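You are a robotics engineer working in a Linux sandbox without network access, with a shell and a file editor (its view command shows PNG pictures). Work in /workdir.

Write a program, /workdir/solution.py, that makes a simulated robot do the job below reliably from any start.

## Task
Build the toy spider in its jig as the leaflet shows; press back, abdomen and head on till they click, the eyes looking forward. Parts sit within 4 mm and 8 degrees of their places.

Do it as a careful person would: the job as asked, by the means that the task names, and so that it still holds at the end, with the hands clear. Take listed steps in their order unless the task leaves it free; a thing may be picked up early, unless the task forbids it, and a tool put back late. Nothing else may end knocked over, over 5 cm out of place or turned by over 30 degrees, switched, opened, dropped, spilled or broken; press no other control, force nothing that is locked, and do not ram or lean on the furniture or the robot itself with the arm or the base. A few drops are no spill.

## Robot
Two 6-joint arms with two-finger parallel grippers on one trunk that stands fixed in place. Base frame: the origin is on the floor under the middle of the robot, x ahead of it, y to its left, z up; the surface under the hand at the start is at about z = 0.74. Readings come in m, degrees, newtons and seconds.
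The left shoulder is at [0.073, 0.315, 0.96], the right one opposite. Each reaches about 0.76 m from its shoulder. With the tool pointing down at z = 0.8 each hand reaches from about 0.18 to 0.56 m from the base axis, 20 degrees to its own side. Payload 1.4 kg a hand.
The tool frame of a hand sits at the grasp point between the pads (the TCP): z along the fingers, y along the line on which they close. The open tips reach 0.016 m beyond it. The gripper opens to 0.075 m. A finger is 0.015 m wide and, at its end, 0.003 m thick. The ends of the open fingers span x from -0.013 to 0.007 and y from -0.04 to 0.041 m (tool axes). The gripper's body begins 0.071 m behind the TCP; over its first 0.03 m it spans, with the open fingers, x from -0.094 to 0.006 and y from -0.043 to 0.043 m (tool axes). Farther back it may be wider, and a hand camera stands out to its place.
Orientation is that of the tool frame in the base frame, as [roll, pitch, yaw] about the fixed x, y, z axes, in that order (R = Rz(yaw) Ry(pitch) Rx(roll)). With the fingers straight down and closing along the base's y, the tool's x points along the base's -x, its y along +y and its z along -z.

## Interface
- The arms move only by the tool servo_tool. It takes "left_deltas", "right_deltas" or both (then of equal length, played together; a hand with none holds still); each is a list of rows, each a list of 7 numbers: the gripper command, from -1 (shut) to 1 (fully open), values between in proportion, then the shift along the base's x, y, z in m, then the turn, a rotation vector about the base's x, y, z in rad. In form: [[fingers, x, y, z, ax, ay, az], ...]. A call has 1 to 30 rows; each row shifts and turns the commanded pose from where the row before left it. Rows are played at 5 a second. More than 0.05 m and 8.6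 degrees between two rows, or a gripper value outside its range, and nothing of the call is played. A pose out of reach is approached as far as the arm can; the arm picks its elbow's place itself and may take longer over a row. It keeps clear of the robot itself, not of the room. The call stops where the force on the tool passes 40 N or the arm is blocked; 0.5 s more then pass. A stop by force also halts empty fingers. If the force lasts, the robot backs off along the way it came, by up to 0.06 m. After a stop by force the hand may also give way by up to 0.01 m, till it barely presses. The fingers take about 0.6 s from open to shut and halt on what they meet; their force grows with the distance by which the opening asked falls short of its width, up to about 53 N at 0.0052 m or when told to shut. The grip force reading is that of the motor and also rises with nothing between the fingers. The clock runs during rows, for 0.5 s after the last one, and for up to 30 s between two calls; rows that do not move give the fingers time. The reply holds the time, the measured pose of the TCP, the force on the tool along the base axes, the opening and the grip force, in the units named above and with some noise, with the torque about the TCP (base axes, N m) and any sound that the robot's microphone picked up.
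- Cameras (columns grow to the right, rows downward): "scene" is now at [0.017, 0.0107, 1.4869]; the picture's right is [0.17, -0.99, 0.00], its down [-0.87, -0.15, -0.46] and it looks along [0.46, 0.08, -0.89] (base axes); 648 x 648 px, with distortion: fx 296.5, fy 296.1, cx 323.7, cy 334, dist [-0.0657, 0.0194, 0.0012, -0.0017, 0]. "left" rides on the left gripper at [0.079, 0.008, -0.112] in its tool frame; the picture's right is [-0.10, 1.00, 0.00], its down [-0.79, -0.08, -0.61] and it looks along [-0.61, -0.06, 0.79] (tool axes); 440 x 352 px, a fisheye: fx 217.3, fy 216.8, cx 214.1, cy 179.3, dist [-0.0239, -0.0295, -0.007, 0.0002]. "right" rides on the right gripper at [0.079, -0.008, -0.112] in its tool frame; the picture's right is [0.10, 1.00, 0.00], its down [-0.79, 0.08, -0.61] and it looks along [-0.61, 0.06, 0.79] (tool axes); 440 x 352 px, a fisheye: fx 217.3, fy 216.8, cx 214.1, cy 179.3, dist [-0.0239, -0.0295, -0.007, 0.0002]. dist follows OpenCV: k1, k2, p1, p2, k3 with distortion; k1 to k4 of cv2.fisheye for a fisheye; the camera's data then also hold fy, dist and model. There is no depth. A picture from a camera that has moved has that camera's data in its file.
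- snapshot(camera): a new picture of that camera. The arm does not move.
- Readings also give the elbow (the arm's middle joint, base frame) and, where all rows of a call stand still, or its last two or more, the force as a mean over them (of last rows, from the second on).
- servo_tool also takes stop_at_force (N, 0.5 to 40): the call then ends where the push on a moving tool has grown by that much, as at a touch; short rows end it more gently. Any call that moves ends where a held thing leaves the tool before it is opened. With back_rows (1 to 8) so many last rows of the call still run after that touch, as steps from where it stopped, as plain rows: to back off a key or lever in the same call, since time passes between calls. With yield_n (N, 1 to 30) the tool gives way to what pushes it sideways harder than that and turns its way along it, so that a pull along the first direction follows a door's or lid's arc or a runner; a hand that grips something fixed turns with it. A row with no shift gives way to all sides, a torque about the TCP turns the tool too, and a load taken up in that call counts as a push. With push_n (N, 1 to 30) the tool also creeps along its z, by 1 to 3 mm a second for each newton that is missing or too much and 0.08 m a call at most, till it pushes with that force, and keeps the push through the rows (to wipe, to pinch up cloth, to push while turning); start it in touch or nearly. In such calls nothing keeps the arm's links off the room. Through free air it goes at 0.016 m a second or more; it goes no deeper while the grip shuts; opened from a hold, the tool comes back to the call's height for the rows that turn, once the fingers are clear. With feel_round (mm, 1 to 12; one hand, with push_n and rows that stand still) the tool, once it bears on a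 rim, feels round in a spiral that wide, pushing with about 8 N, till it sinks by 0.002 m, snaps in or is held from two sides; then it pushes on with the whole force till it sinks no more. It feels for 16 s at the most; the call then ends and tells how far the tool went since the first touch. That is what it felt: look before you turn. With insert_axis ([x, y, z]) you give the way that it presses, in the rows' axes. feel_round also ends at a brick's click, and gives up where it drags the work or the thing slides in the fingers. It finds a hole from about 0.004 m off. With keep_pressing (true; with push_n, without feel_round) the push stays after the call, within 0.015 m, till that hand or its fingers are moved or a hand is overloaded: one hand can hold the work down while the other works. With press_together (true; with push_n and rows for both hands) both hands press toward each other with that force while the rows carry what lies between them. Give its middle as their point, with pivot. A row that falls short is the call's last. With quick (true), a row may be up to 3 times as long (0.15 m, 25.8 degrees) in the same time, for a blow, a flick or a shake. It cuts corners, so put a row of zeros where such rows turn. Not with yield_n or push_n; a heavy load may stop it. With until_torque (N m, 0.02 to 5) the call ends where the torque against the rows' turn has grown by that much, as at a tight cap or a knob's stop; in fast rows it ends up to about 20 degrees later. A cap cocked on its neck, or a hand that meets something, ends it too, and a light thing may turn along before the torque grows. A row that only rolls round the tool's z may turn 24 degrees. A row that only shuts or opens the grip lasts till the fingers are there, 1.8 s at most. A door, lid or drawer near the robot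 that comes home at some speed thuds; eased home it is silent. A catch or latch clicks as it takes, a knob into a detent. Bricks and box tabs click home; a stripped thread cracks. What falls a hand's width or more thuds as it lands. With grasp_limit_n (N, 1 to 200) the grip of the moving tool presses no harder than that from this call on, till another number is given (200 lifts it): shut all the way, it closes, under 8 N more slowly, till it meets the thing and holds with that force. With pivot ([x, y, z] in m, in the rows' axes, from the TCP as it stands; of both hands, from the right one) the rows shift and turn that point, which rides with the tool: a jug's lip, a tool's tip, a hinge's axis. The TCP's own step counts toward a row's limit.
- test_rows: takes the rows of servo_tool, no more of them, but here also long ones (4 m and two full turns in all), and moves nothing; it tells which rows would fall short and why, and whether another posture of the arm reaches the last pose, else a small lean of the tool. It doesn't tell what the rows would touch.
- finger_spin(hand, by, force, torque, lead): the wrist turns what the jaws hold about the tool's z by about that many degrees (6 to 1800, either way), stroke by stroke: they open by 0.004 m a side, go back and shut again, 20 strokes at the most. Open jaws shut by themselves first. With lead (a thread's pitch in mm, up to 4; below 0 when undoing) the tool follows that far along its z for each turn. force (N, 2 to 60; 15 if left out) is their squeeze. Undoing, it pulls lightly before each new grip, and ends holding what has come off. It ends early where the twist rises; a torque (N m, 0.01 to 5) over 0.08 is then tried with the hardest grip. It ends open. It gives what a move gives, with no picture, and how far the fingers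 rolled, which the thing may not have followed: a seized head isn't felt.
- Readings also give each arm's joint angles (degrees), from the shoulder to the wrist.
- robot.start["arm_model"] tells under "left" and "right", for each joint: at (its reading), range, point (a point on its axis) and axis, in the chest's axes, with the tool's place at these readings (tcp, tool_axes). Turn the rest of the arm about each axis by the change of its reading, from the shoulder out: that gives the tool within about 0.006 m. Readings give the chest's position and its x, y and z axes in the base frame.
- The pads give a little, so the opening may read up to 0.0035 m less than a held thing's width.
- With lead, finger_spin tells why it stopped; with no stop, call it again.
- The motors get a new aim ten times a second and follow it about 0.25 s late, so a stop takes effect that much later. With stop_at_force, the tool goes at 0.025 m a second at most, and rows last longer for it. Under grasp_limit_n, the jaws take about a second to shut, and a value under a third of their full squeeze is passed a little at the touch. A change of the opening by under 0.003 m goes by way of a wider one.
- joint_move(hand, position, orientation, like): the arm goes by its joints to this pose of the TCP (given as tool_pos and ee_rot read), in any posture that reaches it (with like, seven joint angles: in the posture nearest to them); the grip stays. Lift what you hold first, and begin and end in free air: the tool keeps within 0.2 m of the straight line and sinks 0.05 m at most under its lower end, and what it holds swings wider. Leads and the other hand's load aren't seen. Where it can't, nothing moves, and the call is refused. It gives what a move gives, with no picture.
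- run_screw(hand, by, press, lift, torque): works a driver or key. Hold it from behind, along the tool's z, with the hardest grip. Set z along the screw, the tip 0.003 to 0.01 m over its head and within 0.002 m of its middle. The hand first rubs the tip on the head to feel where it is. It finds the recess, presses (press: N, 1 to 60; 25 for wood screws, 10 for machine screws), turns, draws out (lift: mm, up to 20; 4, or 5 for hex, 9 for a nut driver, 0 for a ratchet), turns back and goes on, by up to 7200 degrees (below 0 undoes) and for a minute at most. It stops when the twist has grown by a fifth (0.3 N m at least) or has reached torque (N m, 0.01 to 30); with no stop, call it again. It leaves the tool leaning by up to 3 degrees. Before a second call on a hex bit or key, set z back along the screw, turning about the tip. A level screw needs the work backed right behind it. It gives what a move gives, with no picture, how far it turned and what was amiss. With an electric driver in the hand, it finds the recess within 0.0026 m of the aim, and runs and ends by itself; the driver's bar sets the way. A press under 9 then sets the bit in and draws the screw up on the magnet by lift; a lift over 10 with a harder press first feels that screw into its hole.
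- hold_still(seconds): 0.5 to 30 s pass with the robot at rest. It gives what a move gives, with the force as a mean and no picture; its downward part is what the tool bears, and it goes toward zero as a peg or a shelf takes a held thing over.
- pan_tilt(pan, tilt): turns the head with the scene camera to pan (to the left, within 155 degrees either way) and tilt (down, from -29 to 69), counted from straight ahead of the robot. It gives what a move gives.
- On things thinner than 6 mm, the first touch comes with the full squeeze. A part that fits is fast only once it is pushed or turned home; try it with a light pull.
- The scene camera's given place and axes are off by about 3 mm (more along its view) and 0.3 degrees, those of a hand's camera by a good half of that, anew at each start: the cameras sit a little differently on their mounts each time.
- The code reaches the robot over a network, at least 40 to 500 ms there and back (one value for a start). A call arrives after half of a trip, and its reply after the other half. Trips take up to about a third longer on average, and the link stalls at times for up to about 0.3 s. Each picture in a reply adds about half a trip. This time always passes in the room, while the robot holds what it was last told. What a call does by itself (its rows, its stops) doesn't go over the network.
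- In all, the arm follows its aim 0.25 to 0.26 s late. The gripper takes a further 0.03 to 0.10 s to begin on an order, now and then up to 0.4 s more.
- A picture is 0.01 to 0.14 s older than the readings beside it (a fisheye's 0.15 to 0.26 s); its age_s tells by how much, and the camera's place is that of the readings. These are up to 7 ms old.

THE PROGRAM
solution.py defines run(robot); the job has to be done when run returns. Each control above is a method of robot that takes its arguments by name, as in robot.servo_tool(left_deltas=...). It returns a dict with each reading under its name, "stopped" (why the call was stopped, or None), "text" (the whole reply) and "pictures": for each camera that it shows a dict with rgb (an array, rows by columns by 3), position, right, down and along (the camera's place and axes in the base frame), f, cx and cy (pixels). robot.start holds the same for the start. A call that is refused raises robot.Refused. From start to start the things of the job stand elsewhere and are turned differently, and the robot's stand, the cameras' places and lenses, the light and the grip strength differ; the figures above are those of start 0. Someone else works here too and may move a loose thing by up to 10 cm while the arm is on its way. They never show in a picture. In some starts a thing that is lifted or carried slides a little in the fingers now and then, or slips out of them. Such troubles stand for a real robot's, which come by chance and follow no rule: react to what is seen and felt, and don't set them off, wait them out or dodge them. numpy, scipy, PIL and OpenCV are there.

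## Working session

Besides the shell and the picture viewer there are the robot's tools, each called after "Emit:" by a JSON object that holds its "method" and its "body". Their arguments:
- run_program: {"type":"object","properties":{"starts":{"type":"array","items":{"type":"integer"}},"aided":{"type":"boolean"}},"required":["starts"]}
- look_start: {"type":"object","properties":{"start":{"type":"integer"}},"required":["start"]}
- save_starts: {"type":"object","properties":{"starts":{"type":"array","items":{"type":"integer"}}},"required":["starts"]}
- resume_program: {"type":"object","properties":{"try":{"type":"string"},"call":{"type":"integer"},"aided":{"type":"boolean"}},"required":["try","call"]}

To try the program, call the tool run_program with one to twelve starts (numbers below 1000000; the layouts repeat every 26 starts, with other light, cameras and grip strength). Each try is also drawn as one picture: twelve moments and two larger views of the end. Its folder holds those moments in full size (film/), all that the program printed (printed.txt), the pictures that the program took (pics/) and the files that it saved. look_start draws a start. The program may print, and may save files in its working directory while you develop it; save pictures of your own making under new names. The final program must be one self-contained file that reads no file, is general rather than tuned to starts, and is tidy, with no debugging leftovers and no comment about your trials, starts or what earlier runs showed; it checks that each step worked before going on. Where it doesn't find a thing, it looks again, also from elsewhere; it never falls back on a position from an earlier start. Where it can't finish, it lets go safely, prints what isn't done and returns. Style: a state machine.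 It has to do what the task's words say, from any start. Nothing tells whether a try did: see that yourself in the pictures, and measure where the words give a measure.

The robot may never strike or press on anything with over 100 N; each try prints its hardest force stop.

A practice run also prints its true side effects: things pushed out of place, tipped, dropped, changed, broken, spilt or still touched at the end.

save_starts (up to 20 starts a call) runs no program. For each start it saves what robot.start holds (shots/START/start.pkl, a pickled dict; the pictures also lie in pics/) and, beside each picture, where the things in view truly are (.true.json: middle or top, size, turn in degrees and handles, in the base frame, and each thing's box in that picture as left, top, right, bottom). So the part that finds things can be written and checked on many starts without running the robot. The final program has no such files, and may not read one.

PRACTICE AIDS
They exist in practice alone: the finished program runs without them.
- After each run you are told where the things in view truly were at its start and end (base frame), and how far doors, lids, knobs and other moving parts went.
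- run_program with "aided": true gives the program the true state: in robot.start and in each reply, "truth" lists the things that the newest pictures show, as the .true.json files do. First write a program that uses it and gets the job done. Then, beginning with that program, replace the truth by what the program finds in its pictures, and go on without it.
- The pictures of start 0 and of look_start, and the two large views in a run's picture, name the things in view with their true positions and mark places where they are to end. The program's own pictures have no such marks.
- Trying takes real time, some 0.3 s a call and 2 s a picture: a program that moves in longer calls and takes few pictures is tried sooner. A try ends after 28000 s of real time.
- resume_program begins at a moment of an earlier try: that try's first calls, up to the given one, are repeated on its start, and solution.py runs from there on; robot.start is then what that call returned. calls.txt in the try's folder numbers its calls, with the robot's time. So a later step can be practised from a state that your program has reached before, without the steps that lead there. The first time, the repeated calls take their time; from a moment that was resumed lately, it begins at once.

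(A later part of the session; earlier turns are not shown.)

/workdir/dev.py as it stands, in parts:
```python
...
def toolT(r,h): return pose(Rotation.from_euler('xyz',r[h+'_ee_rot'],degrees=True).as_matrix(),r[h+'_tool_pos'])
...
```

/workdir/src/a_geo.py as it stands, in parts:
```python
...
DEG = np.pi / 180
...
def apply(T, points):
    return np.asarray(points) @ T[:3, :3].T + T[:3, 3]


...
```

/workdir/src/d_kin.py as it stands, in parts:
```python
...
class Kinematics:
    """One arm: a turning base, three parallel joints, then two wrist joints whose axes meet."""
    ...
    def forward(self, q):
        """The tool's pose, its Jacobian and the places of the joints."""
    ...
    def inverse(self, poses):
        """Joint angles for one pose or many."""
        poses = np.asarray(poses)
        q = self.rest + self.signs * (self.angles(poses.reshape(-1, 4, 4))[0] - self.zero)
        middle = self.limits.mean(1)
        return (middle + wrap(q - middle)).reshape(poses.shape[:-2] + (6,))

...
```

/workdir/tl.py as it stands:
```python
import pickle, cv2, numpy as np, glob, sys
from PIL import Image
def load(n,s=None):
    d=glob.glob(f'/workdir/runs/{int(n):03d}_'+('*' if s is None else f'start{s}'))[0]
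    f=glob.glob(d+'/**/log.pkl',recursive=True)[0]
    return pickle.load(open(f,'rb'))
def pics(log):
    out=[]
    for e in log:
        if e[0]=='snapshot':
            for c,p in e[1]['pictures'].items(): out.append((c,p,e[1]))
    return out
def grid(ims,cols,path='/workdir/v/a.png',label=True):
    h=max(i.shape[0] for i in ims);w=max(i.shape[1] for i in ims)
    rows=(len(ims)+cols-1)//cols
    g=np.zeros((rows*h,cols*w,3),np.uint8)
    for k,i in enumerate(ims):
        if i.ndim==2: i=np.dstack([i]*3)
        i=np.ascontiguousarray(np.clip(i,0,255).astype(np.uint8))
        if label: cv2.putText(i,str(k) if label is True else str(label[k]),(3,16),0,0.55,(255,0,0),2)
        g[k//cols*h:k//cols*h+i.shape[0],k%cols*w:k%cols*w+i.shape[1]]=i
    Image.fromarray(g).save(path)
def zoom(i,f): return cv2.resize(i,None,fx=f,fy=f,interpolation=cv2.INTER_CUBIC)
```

```bash
cd /workdir && python3 summ.py 12; awk '/===== back/{f=1} f' runs/012_start1/notes.txt | cut -c1-170 | head -40;  awk '/===== head/{f=1} f' runs/012_start4/notes.txt | grep -v "settle\|miss\|MISS" | cut -c1-200
```

```text
0 t=560  | shLr23. | shLr23. | shRr56. | shLr51. | loRr56. | loRS38....... | loLr31. | loLr22. | baL20. | abL30. | heL5 | heL5. 
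   => n=10 backz=0.781 worst mm,yaw,tilt=[1.4 1.  0. ]
1 t=383  | shLr32. | shLr37. | shRr37. | shRr41. | loRr41. | loRS37. | loLr36. | loLr56. | baL45 | baL~51 | baL30 <c211 stopped in row 9 (left hand): the held thing left the tool; > [c211 p71 the back slipped out of the fingers] | baL30 [c221 p75 the back is not where it was] 
   => n=10 backz=0.752 worst mm,yaw,tilt=[376.6 218.    0. ]
10 t=438  | shLr37. | shLr41. | shRr46. | shRr61. | loRr51. | loRS49. | loLr41. | loLr60. | baL35. | abL57. | heR~0 | heR40. 
   => n=10 backz=0.781 worst mm,yaw,tilt=[1.2 2.  0. ]
3 t=601  | shLr32. | shRr27. | shRr23. | shRr23. | loRr22. | loRr27. | loLr31. | loRr51. | baR15. | abR30. | heL~57 | heL~57 | heL20.... 
   => n=10 backz=0.781 worst mm,yaw,tilt=[1.5 2.  3. ]
4 t=594  | shLr15. | shLr12.. | shRr51. | shLr19. | loRr46. | loLr60....... | loLr14. | loLr10. | baL40. | abL20. | heR~51 <c305 None right hand out of reach, approached as far as the arm c> <c307 None right hand out of reach, approached as far as the arm c> | heL15 [c321 p95 the head is not where it was] | heL0 [c331 p99 the head is not where it was] 
   => n=10 backz=0.781 worst mm,yaw,tilt=[197.5 186.  119. ]
7 t=352  | shLr19. | shLr19. | shRr37. | shRr56. | loRr36. | loRS41. | loLr18. | loLr22. 
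   => n=10 backz=0.752 worst mm,yaw,tilt=[600.  59.   0.]
c182 p62 ===== back left True -50 56.00 44.99
c182 p62 STATE APPROACH t=313
c184 p63 loose 0.98 [-0.   0.   0.2 -0.2  0.   0. ] part [12.9  3.9  0.   0.   0.  -0. ] [] TRUE d[-10.9  -3.9   0. ] z0.752 dyaw 31 tilt 0
c184 p63 STATE CHOOSE t=317
c184 p63 ===== back left False -30 56.00 51.00
c184 p63 STATE APPROACH t=317
c186 p64 loose 0.98 [ 0.1  0.  -1.7 -0.1  0.2 -0. ] part [-4.3  3.3  0.   0.   0.  -0. ] [] TRUE d[-6.6 -7.2  0. ] z0.752 dyaw 31 tilt 0
c186 p64 STATE PICK t=320
c187 p64 settle [-0.4 -1.1  0.2  0.3  0.1  0.1] 2.10
c188 p65 loose 0.89 [-0.   0.   1.1 -0.2  0.  -0. ] part [-4.5 -0.3  0.   0.   0.  -0. ] [] TRUE d[-2.1 -6.9  0. ] z0.752 dyaw 31 tilt 0
c188 p65 miss 5.14
c189 p65 settle [ 0.5  0.2  2.1 -0.2 -0.3 -0. ] -0.90
c190 p66 loose 0.87 [-0.   0.   0.4 -0.  -0.2 -0. ] part [-0.6 -0.2  0.   0.   0.   0. ] [] TRUE d[-1.4 -6.7  0. ] z0.752 dyaw 31 tilt 0
c190 p66 miss 0.71
c190 p66 MISS 0.71
c191 p66 at grasp [-1.4  0.1 -1.  -0.1  0.2  0.1] 4.40
c192 p66 closed 54.40 1.39
c192 p66 STATE LIFT t=330
c194 p67 held 0.91 [ 1.6 -0.  -0.6  0.  -0.1  0. ] 54.40
c194 p67 STATE CARRY t=333
c196 p68 held 0.78 [ 1.5 -0.1 -0.4  0.  -0.5  0.1] 54.40
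c196 p68 load [-1.1  1.7 81.8  0.   0.3  0.1] TRUE d[ 6.1  2.2 -0.8] z0.833 dyaw 32 tilt 2
c196 p68 STATE SET_DOWN t=338
c197 p68 settle [-0.6 -1.1  1.4 -0.4 -0.3  0.1] 2.10
c198 p68 down 2.00 5.80 5.15
c198 p68 STATE RELEASE t=343
c201 p68 STATE CHOOSE t=347
c201 p68 ===== back left True -20 56.00 29.99
c201 p68 STATE APPROACH t=347
c203 p69 loose 0.98 [-0.1  0.1  3.2  0.  -0.  -0. ] part [ 8.4 -5.4  0.   0.   0.   0. ] [] TRUE d[1.6 3.6 0. ] z0.752 dyaw 31 tilt 0
c203 p69 STATE PICK t=350
c204 p69 settle [-0.3 -0.7  0.7 -0.2  0.2  0.2] 1.50
c205 p70 loose 0.98 [ 0.1 -0.1 -2.3  0.2  0.2 -0. ] part [-1.9  1.8  0.   0.   0.   0. ] [] TRUE d[3.5 1.8 0. ] z0.752 dyaw 31 tilt 0
c205 p70 miss 2.83
c206 p70 settle [-0.9 -0.2 -0.1  0.1 -0.3 -0. ] 1.90
c206 p70 MISS 0.89
c207 p70 at grasp [-1.3  0.  -1.2  0.2  0.2  0. ] 12.00
c208 p70 closed 54.00 12.62
c208 p70 STATE LIFT t=359
c210 p71 held 0.95 [ 2.5  0.1  0.5 -0.1 -0.3 -0.3] 54.00
c294 p90 ===== head right False -30 34.00 51.00
c294 p90 STATE APPROACH t=260
c297 p91 eyes -5.00 0.09
c297 p91 loose 0.77 [-0.  -0.1  1.7 -0.  -0.  -0.1] part [-3.6 -3.   0.   0.   0.   4.1] [] TRUE d[-8.4  9.  -0.5] z0.756 dyaw 52 tilt 0
c297 p91 STATE PICK t=518
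c299 p92 eyes -10.00 0.08
c299 p92 loose 0.86 [ 0.   0.   0.3  0.1 -0.  -0.1] part [-0.6 -0.8  0.   0.   0.  -1. ] [] TRUE d[-7.9  9.8 -0.5] z0.756 dyaw 53 tilt 0
c301 p92 at grasp [-0.6  0.6 -0.2  0.1 -0.1  0. ] 2.60
c302 p92 closed 32.20 1.93
c302 p92 STATE LIFT t=527
c304 p93 held 0.91 [-1.  -0.4 -0.9 -0.2  2.8  0.2] 32.20
c304 p93 STATE CARRY t=529
c305 p93 TEXT None right hand out of reach, approached as far as the arm can: row 20 (row 20: the arm would meet the robot's body; short by 0.009 m and 1.0 degrees)
c306 p94 held 0.69 [-0.8 -0.5 -1.  -1.   1.6  0.7] 32.20
c306 p94 load [ 4.2  7.1 84.   0.2 -0.   1.7] TRUE d[-5.2  6.9 -0.5] z0.84 dyaw 53 tilt 2
c306 p94 STATE SET_DOWN t=534
c307 p94 TEXT None right hand out of reach, approached as far as the arm can: row 1 (row 1: the arm would meet the robot's body; short by 0.007 m and 0.0 degrees)
c309 p94 down 2.00 32.52 2.95
c310 p94 down -0.50 29.64 3.02
c311 p94 down -3.00 27.10 2.54
c312 p94 down -5.50 24.60 2.39
c313 p94 down -8.00 22.81 2.68
c314 p94 down -10.50 20.85 2.44
c314 p94 STATE RELEASE t=552
c316 p94 STATE CHOOSE t=556
c316 p94 ===== head left True 180 34.00 15.00
c316 p94 STATE APPROACH t=513
c321 p95 eyes -135.00 -0.01
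c321 p95 loose 0.00 [-0. -0.  0. -0.  0. -0.] part [  16.     9.6    0.    -0.    -0.  -135. ] [] TRUE d[26.  -0.6  0.5] z0.757 dyaw 171 tilt 119
c321 p95 TROUBLE the head is not where it was
c321 p95 STATE RECOVER t=571
c329 p98 STATE CHOOSE t=588
c329 p98 ===== head left True 180 34.00 0.00
c329 p98 STATE APPROACH t=588
c331 p99 eyes -55.00 0.08
c331 p99 loose 0.08 [-0.1 -0.   0.2 -0.  -0.   0. ] part [ 20.4  -6.3   0.    0.    0.  -56.4] [] TRUE d[5.6 5.6 0.5] z0.757 dyaw -133 tilt 119
c331 p99 TROUBLE the head is not where it was
c331 p99 STATE RECOVER t=594
c331 p99 STATE GIVE_UP t=594
c331 p99 STATE FINISH t=594
c333 p100 cpu 18.60
```

```bash
cd /workdir
python3 - <<'E'
from dev import *
np.set_printoptions(precision=2)
L=load(12,4);K=Kinematics(L[0][1],'right')
for c in (305,307,308,311,314):
    T=toolT(L[c][1],'right');q=K.inverse(T);print(c,T[:3,3],T[:3,2],'cam',apply(T,(.079,0,-.125)),'q',(q/DEG).round(),'pts',K.forward(q)[2][2:5].flatten())
L=load(12,1);K=Kinematics(L[0][1],'left')
for c in range(195,213):
    r=L[c][1]
    if L[c][0]!='servo_tool': print(c,[ (t['centre'],t['tilt']) for t in r['truth'] if t['name']=='spider back']);continue
    T=toolT(r,'left');q=K.inverse(T);J=K.forward(q)[1]
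    print(c,(T[:3,3]*1000).round(1),r['left_force'],r.get('left_mean force'),'tau',J.T@np.r_[r['left_force'],r['left_moment']],r['left_width'])
print(L[211][1]['text'][:300], len(L[211][2]['left_deltas']))
E
```

```text
305 [ 0.28 -0.01  0.84] [ 0.57  0.53 -0.63] cam [ 0.18 -0.11  0.86] q [ 56.   7. 147. -24. 100.   9.] pts [ 0.09 -0.26  1.22  0.18 -0.12  1.03  0.22 -0.06  1.01]
307 [ 0.28 -0.01  0.84] [ 0.57  0.53 -0.63] cam [ 0.18 -0.11  0.86] q [ 56.   7. 148. -26. 100.   9.] pts [ 0.09 -0.26  1.22  0.18 -0.13  1.02  0.22 -0.06  1.01]
308 [ 0.29 -0.01  0.8 ] [ 0.58  0.53 -0.63] cam [ 0.18 -0.11  0.82] q [ 56.  16. 150. -37. 100.   9.] pts [ 0.11 -0.22  1.21  0.18 -0.13  0.99  0.22 -0.06  0.97]
311 [ 0.29 -0.01  0.78] [ 0.58  0.52 -0.63] cam [ 0.18 -0.11  0.8 ] q [ 56.  22. 150. -42. 101.  10.] pts [ 0.13 -0.2   1.2   0.18 -0.13  0.97  0.22 -0.06  0.95]
314 [ 0.29 -0.01  0.78] [ 0.58  0.52 -0.63] cam [ 0.18 -0.11  0.79] q [ 56.  24. 150. -44. 101.  10.] pts [ 0.13 -0.19  1.2   0.18 -0.13  0.96  0.22 -0.06  0.95]
195 [325.8  32.5 858.3] [2.1, -1.6, -1.7] None tau [-0.18  0.38 -0.35 -0.14  0.1   0.03] 0.0544
196 [([0.336, 0.048, 0.833], 2)]
197 [328.   30.1 776.7] [-1.5, 0.0, 2.1] None tau [ 0.37 -0.51 -0.   -0.11 -0.19  0.1 ] 0.0544
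198 [329.4  26.7 775.6] [-1.1, 1.2, 5.3] [-1.34, 1.55, 5.15] tau [-0.03 -1.48 -0.43 -0.49 -0.02  0.01] 0.0544
199 [330.8  26.5 776.3] [-0.6, 0.2, 0.9] None tau [ 0.05 -0.23  0.02 -0.06 -0.02  0.07] 0.0544
200 [330.4  26.7 776.1] [-0.3, 0.2, -0.1] [0.23, -0.02, 0.28] tau [ 0.04  0.1   0.17  0.08 -0.03  0.01] 0.0644
201 [330.2  26.7 801.6] [-0.8, 0.9, -0.2] None tau [ 0.01  0.31  0.58  0.28 -0.02 -0.01] 0.0644
202 [327.7  25.5 857.3] [-2.0, 3.0, 0.0] None tau [-0.19  0.33  1.25  0.76  0.06 -0.08] 0.0751
203 [([0.34, 0.042, 0.752], 0)]
204 [336.1  19.7 780.4] [-0.5, -0.3, 1.5] None tau [ 0.21 -0.49 -0.28 -0.07 -0.07  0.02] 0.0751
205 [([0.34, 0.042, 0.752], 0)]
206 [334.8  21.2 783.8] [-1.0, 0.2, 1.9] None tau [ 0.2  -0.49 -0.08  0.06 -0.09  0.04] 0.0751
207 [334.4  20.5 770.8] [-4.8, 3.1, 12.0] None tau [ 0.3  -3.18 -0.43  0.28  0.24 -0.02] 0.0747
208 [334.9  20.3 770.8] [-2.7, 3.8, 13.4] [-2.74, 2.62, 12.62] tau [-0.26 -3.75 -1.05  0.05  0.2  -0.12] 0.054
209 [334.5  20.1 792.5] [0.8, -0.8, -3.5] None tau [-0.    1.1   0.46  0.09 -0.02  0.01] 0.054
210 [([0.341, 0.043, 0.772], 0)]
211 [423.3 -11.9 867.8] [3.9, -4.2, -1.0] None tau [ 0.33 -0.01 -1.45 -1.11 -0.12  0.02] 0.0
212 [424.4 -12.3 869.7] [-1.8, 2.7, -0.3] [-0.62, 0.78, -0.38] tau [-0.42  0.41  1.09  0.71  0.15 -0.05] 0.0751
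t: 363.9
left_tool_pos: [0.4233, -0.0119, 0.8678]
left_ee_rot: [-178.5, 34.5, 144.2]
left_force: [3.9, -4.2, -1.0]
left_moment: [0.04, 0.04, -0.02]
left_width: 0.0
left_grasp_force: 43.9
left_joint angles: [40.7, 28.9, 0.0, 98.3, 18.3, 91.3, 4.1]
left_elbow: [0.1722, 0.204, 1.1912]
right_tool_pos: [ 15
```

```bash
cd /workdir && cat > seg.sh <<'E'
#!/bin/bash
# seg.sh run start n [pattern]: notes of the n-th move
awk -v n=$3 '/=====/{k++} k==n' runs/$(printf %03d $1)_start$2/notes.txt | grep "${4:-.}" | cut -c1-${5:-150}
E
chmod +x seg.sh; ./seg.sh 12 0 6 "held\|load\|PECK\|at grasp\|FITTED\|home"; ./seg.sh 12 4 6 "held\|load\|PECK\|at grasp\|FITTED\|home"; ./seg.sh 12 3 13 "held\|load\|PRESS [0-9]\|at grasp\|FITTED\|jig"
```

```text
c129 p43 at grasp [ 0.7  1.1  0.8 -0.3  0.1  0.3] 1.60
c132 p44 held 0.95 [-1.2 -0.1 -1.5  0.1  0.2  0.6] 5.20
c134 p45 held 0.95 [-1.3 -0.1 -1.2 -0.2 -0.1  0.5] 5.20
c134 p45 load [-2.2 -6.2 76.3  0.8  0.1  1.8] TRUE d[ 1.1 -6.3 -0.5] z0.853 dyaw 0 tilt 1
c136 p46 held 0.85 [-1.4 -0.1 -1.7 -0.   1.3  0.4] 5.20
c136 p46 load [-0.1  0.7 15.1  0.4 -1.3 -0.3] TRUE d[ 2.7 -5.1 -0.4] z0.793 dyaw 1 tilt 0
c138 p46 PECK 0 8.60 6.77
c139 p47 held 0.88 [-1.1 -0.2 -1.8 -0.6  0.7  0.2] 5.20
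c139 p47 load [-0.2 -0.9 10.3 -0.4  0.7  0.3] TRUE d[ 2.4 -5.4 -1.1] z0.786 dyaw 0 tilt 1
c142 p48 held 0.81 [-1.3 -0.3 -2.2 -1.4  1.5 -0.2] 5.20
c142 p48 load [ 2.2 -0.8 10.8 -0.6 -1.3  0.3] TRUE d[ 3.4 -5.  -1.1] z0.788 dyaw -0 tilt 0
c144 p48 PECK 1 8.64 7.98
c145 p49 held 0.92 [-1.3 -0.2 -2.2 -0.9  1.5  0. ] 5.20
c145 p49 load [-0.4  1.9 10.1  0.4  0.1 -0.1] TRUE d[ 2.7 -4.7 -0.4] z0.787 dyaw -0 tilt 2
c148 p50 held 0.88 [-1.5 -0.2 -2.6 -0.6  2.3  0.1] 5.20
c148 p50 load [-0.3  0.  13.2 -0.1 -0.7 -0.5] TRUE d[ 2.9 -5.  -1.1] z0.79 dyaw 1 tilt 2
c151 p50 PECK 2 9.25 4.05
c152 p50 home 6.24 9.75
c153 p51 held 0.91 [-1.3 -0.6 -2.5 -2.6  0.8  0.5] 5.20
c153 p51 load [-5.5  1.5 10.1 -1.1  2.6  0.7] TRUE d[ 3.  -4.6 -1.4] z0.784 dyaw 1 tilt 5
c156 p52 held 0.83 [-1.2 -0.8 -2.5 -3.6  0.6  0.2] 5.20
c156 p52 load [ 3.3 -1.2 11.  -0.8 -0.   0.6] TRUE d[ 3.6 -4.6 -1.3] z0.787 dyaw 1 tilt 3
c158 p52 PECK 3 8.01 5.36
c159 p53 held 0.89 [-0.8 -0.9 -1.7 -4.2 -1.2  0.3] 5.20
c159 p53 load [ 0.1  0.4  9.9 -0.3  1.9  0.6] TRUE d[ 2.7 -5.4 -0.8] z0.785 dyaw -0 tilt 3
c162 p54 held 0.92 [-1.  -0.9 -2.1 -3.8 -0.4  0.3] 5.20
c162 p54 load [ 1.5  0.6 12.7  0.2 -0.8 -0.4] TRUE d[ 2.7 -5.5 -0.7] z0.79 dyaw 1 tilt 1
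c164 p54 PECK 4 7.94 5.77
c165 p55 held 0.93 [-0.7 -0.9 -1.6 -4.3 -1.8  0.2] 5.20
c165 p55 load [-0.1  0.2 10.  -0.3  1.8  0.7] TRUE d[ 2.7 -5.6 -1. ] z0.785 dyaw -0 tilt 2
c168 p56 held 0.86 [-0.9 -0.9 -1.9 -3.9 -1.1  0.4] 5.20
c168 p56 load [-1.7  1.1 12.3  0.3 -0.9 -0.8] TRUE d[ 2.2 -5.2 -1.3] z0.789 dyaw 1 tilt 0
c172 p56 PECK 5 10.39 3.92
c173 p56 home 7.71 8.57
c174 p57 held 0.93 [-0.9 -1.3 -1.7 -6.4 -1.9  0.4] 5.20
c174 p57 load [-7.   1.6 10.5 -1.   2.1  1.7] TRUE d[ 2.6 -4.9 -1.3] z0.785 dyaw 1 tilt 4
c177 p58 held 0.90 [-0.4 -1.4 -1.5 -6.7 -3.4  0.4] 5.20
c177 p58 load [ 2.4 -2.2 13.8 -0.1  1.5  0.2] TRUE d[ 2.2 -5.8 -1. ] z0.789 dyaw 1 tilt 2
c181 p58 PECK 6 7.53 1.89
c182 p58 home 1.25 2.35
c183 p59 held 0.94 [-0.5 -1.3 -1.6 -6.5 -3.1  0.4] 5.20
c183 p59 load [ 1.3  0.8  1.5 -0.   0.4 -0.4] TRUE d[ 2.  -5.4 -0.5] z0.778 dyaw 1 tilt 1
c186 p60 FITTED long leg 0.95 [ 0.6 -0.1  0.8 -0.   0.2  0.3] TRUE d[ 2.8 -5.3 -1. ] z0.777 dyaw 0 tilt 0
c145 p45 at grasp [ 2.  -0.8 -0.1 -0.1  0.4  0. ] 1.50
c148 p46 held 0.95 [-2.9 -0.1  0.6 -1.   3.3 -0.3] 13.20
c150 p47 held 0.92 [-3.4 -0.2  1.  -1.4  4.3 -0.3] 13.30
c150 p47 load [ 1.  -0.9 78.6 -1.7 -1.3 -0.4] TRUE d[-8.6  6.3  0.1] z0.857 dyaw -0 tilt 2
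c152 p48 held 0.90 [-3.7 -0.1  1.5 -1.2  4.9 -0.1] 13.30
c152 p48 load [-0.8 -2.1 15.4 -1.2 -0.4 -0.3] TRUE d[-8.2  4.7 -2.1] z0.791 dyaw 0 tilt 0
c156 p48 PECK 0 10.33 7.55
c157 p49 held 0.87 [-4.2 -0.6  1.8 -2.6  6.6  0.3] 13.30
c157 p49 load [-1.2  3.  12.  -0.2  1.4 -0.5] TRUE d[-7.6  4.8 -1.3] z0.787 dyaw -0 tilt 2
c160 p50 held 0.81 [-4.9 -0.7  2.5 -3.2  7.8  0.2] 13.30
c160 p50 load [ 1.  -0.6 12.1 -1.1  0.1  0.3] TRUE d[-8.3  5.2 -1.3] z0.788 dyaw -1 tilt 2
c163 p50 PECK 1 10.76 7.30
c164 p51 held 0.85 [-5.1 -1.   2.3 -4.2  9.5  1.2] 13.30
c164 p51 load [-0.5  2.4 12.  -0.1  2.  -0.7] TRUE d[-7.9  5.1 -1.8] z0.786 dyaw -1 tilt 3
c167 p52 held 0.84 [-5.1 -1.1  2.1 -4.7  9.9  1.1] 13.30
c167 p52 load [ 1.3  0.9 12.9 -0.8 -0.3  0.5] TRUE d[-7.5  4.5 -1.5] z0.789 dyaw -1 tilt 2
c171 p52 PECK 2 13.05 10.43
c172 p53 held 0.81 [-5.6 -1.3  2.4 -5.8 13.3  2.9] 13.30
c172 p53 load [-0.   4.5 15.6 -0.7  2.7 -1.8] TRUE d[-8.2  5.4 -0.9] z0.79 dyaw -0 tilt 3
c175 p54 held 0.81 [-5.9 -1.1  2.6 -5.2 14.   3.1] 13.30
c175 p54 load [ 1.8 -2.2 13.3 -0.7  0.  -0.7] TRUE d[-8.2  4.2 -1.6] z0.789 dyaw -1 tilt 2
c178 p54 PECK 3 11.19 6.47
c179 p55 held 0.89 [-6.1 -1.1  3.  -5.  14.2  3.2] 13.30
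c179 p55 load [-0.8  2.2 11.7  1.1  0.6 -1. ] TRUE d[-7.7  5.2 -1.6] z0.787 dyaw -1 tilt 4
c182 p56 held 0.79 [-5.9 -1.   2.7 -4.8 13.9  3.3] 13.30
c182 p56 load [ 1.   2.1 13.6  0.4 -0.  -0.1] TRUE d[-7.6  4.8 -1. ] z0.79 dyaw -0 tilt 3
c184 p56 PECK 4 10.33 7.37
c185 p57 held 0.81 [-5.8 -1.3  2.6 -5.5 13.9  3. ] 13.20
c185 p57 load [-0.2 -1.9 10.7  0.7  0.1 -0.5] TRUE d[-7.8  4.1 -1. ] z0.787 dyaw -1 tilt 3
c188 p58 held 0.85 [-5.9 -1.1  2.5 -5.4 14.4  3. ] 13.30
c188 p58 load [-0.2  6.3 17.6  0.5  0.6 -0.2] TRUE d[-7.7  4.8 -1.5] z0.793 dyaw -1 tilt 3
c192 p58 PECK 5 15.73 7.26
c193 p59 held 0.83 [-6.  -1.   2.8 -4.7 14.   3.5] 13.20
c193 p59 load [-3.5  9.8 17.1  3.   2.1 -1.3] TRUE d[-9.1  5.3 -0.9] z0.792 dyaw -0 tilt 6
c196 p60 held 0.85 [-5.8 -1.1  2.4 -5.  13.9  3.4] 13.20
c196 p60 load [ 0.9 -5.1 11.9 -0.4  0.   0.3] TRUE d[-8.2  5.2 -1.2] z0.788 dyaw -1 tilt 2
c199 p60 PECK 6 3.58 3.30
c200 p60 home 0.87 19.40
c201 p61 held 0.84 [-6.1 -1.1  2.8 -4.4 14.1  3.7] 13.20
c201 p61 load [ 0.3 -1.1  2.   0.6 -1.1 -0.9] TRUE d[-8.5  5.6 -1.2] z0.779 dyaw 0 tilt 3
c205 p62 FITTED long leg 0.89 [ 0.3 -0.   1.1 -2.5  0.  -1. ] TRUE d[-9.   5.2 -1.4] z0.777 dyaw 1 tilt 0
c272 p84 at grasp [-0.   0.3 -0.3 -0.1  0.2  0.2] 0.40
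c275 p85 held 0.98 [-0.4  0.2 -2.3 -0.6  0.1 -0.1] 32.50
c277 p86 held 0.89 [ 0.3  0.2 -3.  -0.6  1.3 -0.3] 32.50
c277 p86 jig 0.96 0.77 [-1.8 -2.7 -3.8 -0.7  0.7 -0.3] belly [0.6 0.1 0.2]
c277 p86 load [ 4.8  3.8 60.7  0.6 -2.3 -0.6] TRUE d[ 2.5 -3.2 -1.2] z0.834 dyaw 0 tilt 3
c279 p87 held 0.80 [ 0.3  0.2 -3.1 -0.9  1.3 -0.5] 32.50
c279 p87 jig 0.90 0.77 [ 0.7  1.4  0.1 -0.2 -0.1  0.1] belly [ 0.1  0.  -0.8]
c279 p87 load [-2.3 -0.9 14.2  0.1  0.1  1.3] TRUE d[ 2.6 -3.7 -1.6] z0.787 dyaw -1 tilt 1
c281 p87 PRESS 0 3.00 8.49 10.37
c284 p88 held 0.82 [ 0.1  0.4 -3.1 -1.6  0.9 -1.2] 32.50
c284 p88 jig 0.91 0.59 [-0.3  0.4 -0.  -0.1  0.  -0.1] belly [0.2 0.1 0. ]
c284 p88 load [-0.  -0.1 13.  -0.3  0.7  0.1] TRUE d[ 2.9 -4.1 -1.5] z0.786 dyaw -1 tilt 0
c285 p88 PRESS 1 3.00 8.56 10.93
c288 p89 held 0.84 [-0.1  0.4 -2.7 -2.1  0.6 -1.6] 32.50
c288 p89 jig 0.92 0.62 [ 0.2 -0.2  0.5  0.1 -0.   0. ] belly [ 0.2 -0.3 -0.4]
c288 p89 load [-2.1  1.  14.9 -0.2  0.7  1.1] TRUE d[ 1.9 -4.  -1.4] z0.788 dyaw -2 tilt 1
c292 p89 PRESS 2 3.00 8.87 10.59
c295 p90 held 0.85 [ 0.1  0.3 -3.  -2.1  0.7 -1.2] 32.50
c295 p90 jig 0.92 0.66 [-0.1 -0.2 -0.3 -0.1 -0.   0. ] belly [ 0.4 -0.1 -0. ]
c295 p90 load [ 1.6 -1.1 13.6 -0.2 -0.1 -0.5] TRUE d[ 2.2 -4.  -1.1] z0.787 dyaw -2 tilt 1
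c296 p90 PRESS 3 3.00 2.77 1.06
c297 p90 PRESS 3 0.00 1.15 2.93
c298 p91 held 0.79 [ 0.2  0.2 -3.2 -1.5  0.6 -0.7] 32.50
c298 p91 jig 0.92 0.69 [ 0.4  0.1  0.4  0.1  0.  -0.1] belly [ 0.2 -0.1 -0.1]
c298 p91 load [ 2.3 -1.1  1.7  0.  -0.4 -1. ] TRUE d[ 2.9 -4.1 -1.2] z0.775 dyaw -1 tilt 1
c301 p92 jig 0.93 0.69 [ 0.2  0.7 -1.1 -0.   0.2  0.2] belly [ 0.3 -0.2 -0.3]
c301 p92 FITTED head 0.83 [ 1.2 -1.4  1.7 -1.2  2.3  0.2] TRUE d[ 1.6 -4.1 -2.1] z0.774 dyaw -2 tilt 0
```

```bash
cd /workdir && wc -l src/*.py
```

```text
   85 src/a_geo.py
   64 src/b_cam.py
  197 src/c_solid.py
   62 src/d_kin.py
   34 src/e1.py
   36 src/e2.py
   69 src/e3.py
   39 src/e4.py
  108 src/e_shapes.py
  130 src/f_fit.py
  180 src/g_arm.py
  120 src/h_plan.py
  142 src/i_bench.py
  286 src/j_job.py
   68 src/k0.py
   60 src/x0.py
   89 src/x1.py
   62 src/x2.py
   23 src/x3.py
   71 src/z_log.py
 1925 total
```

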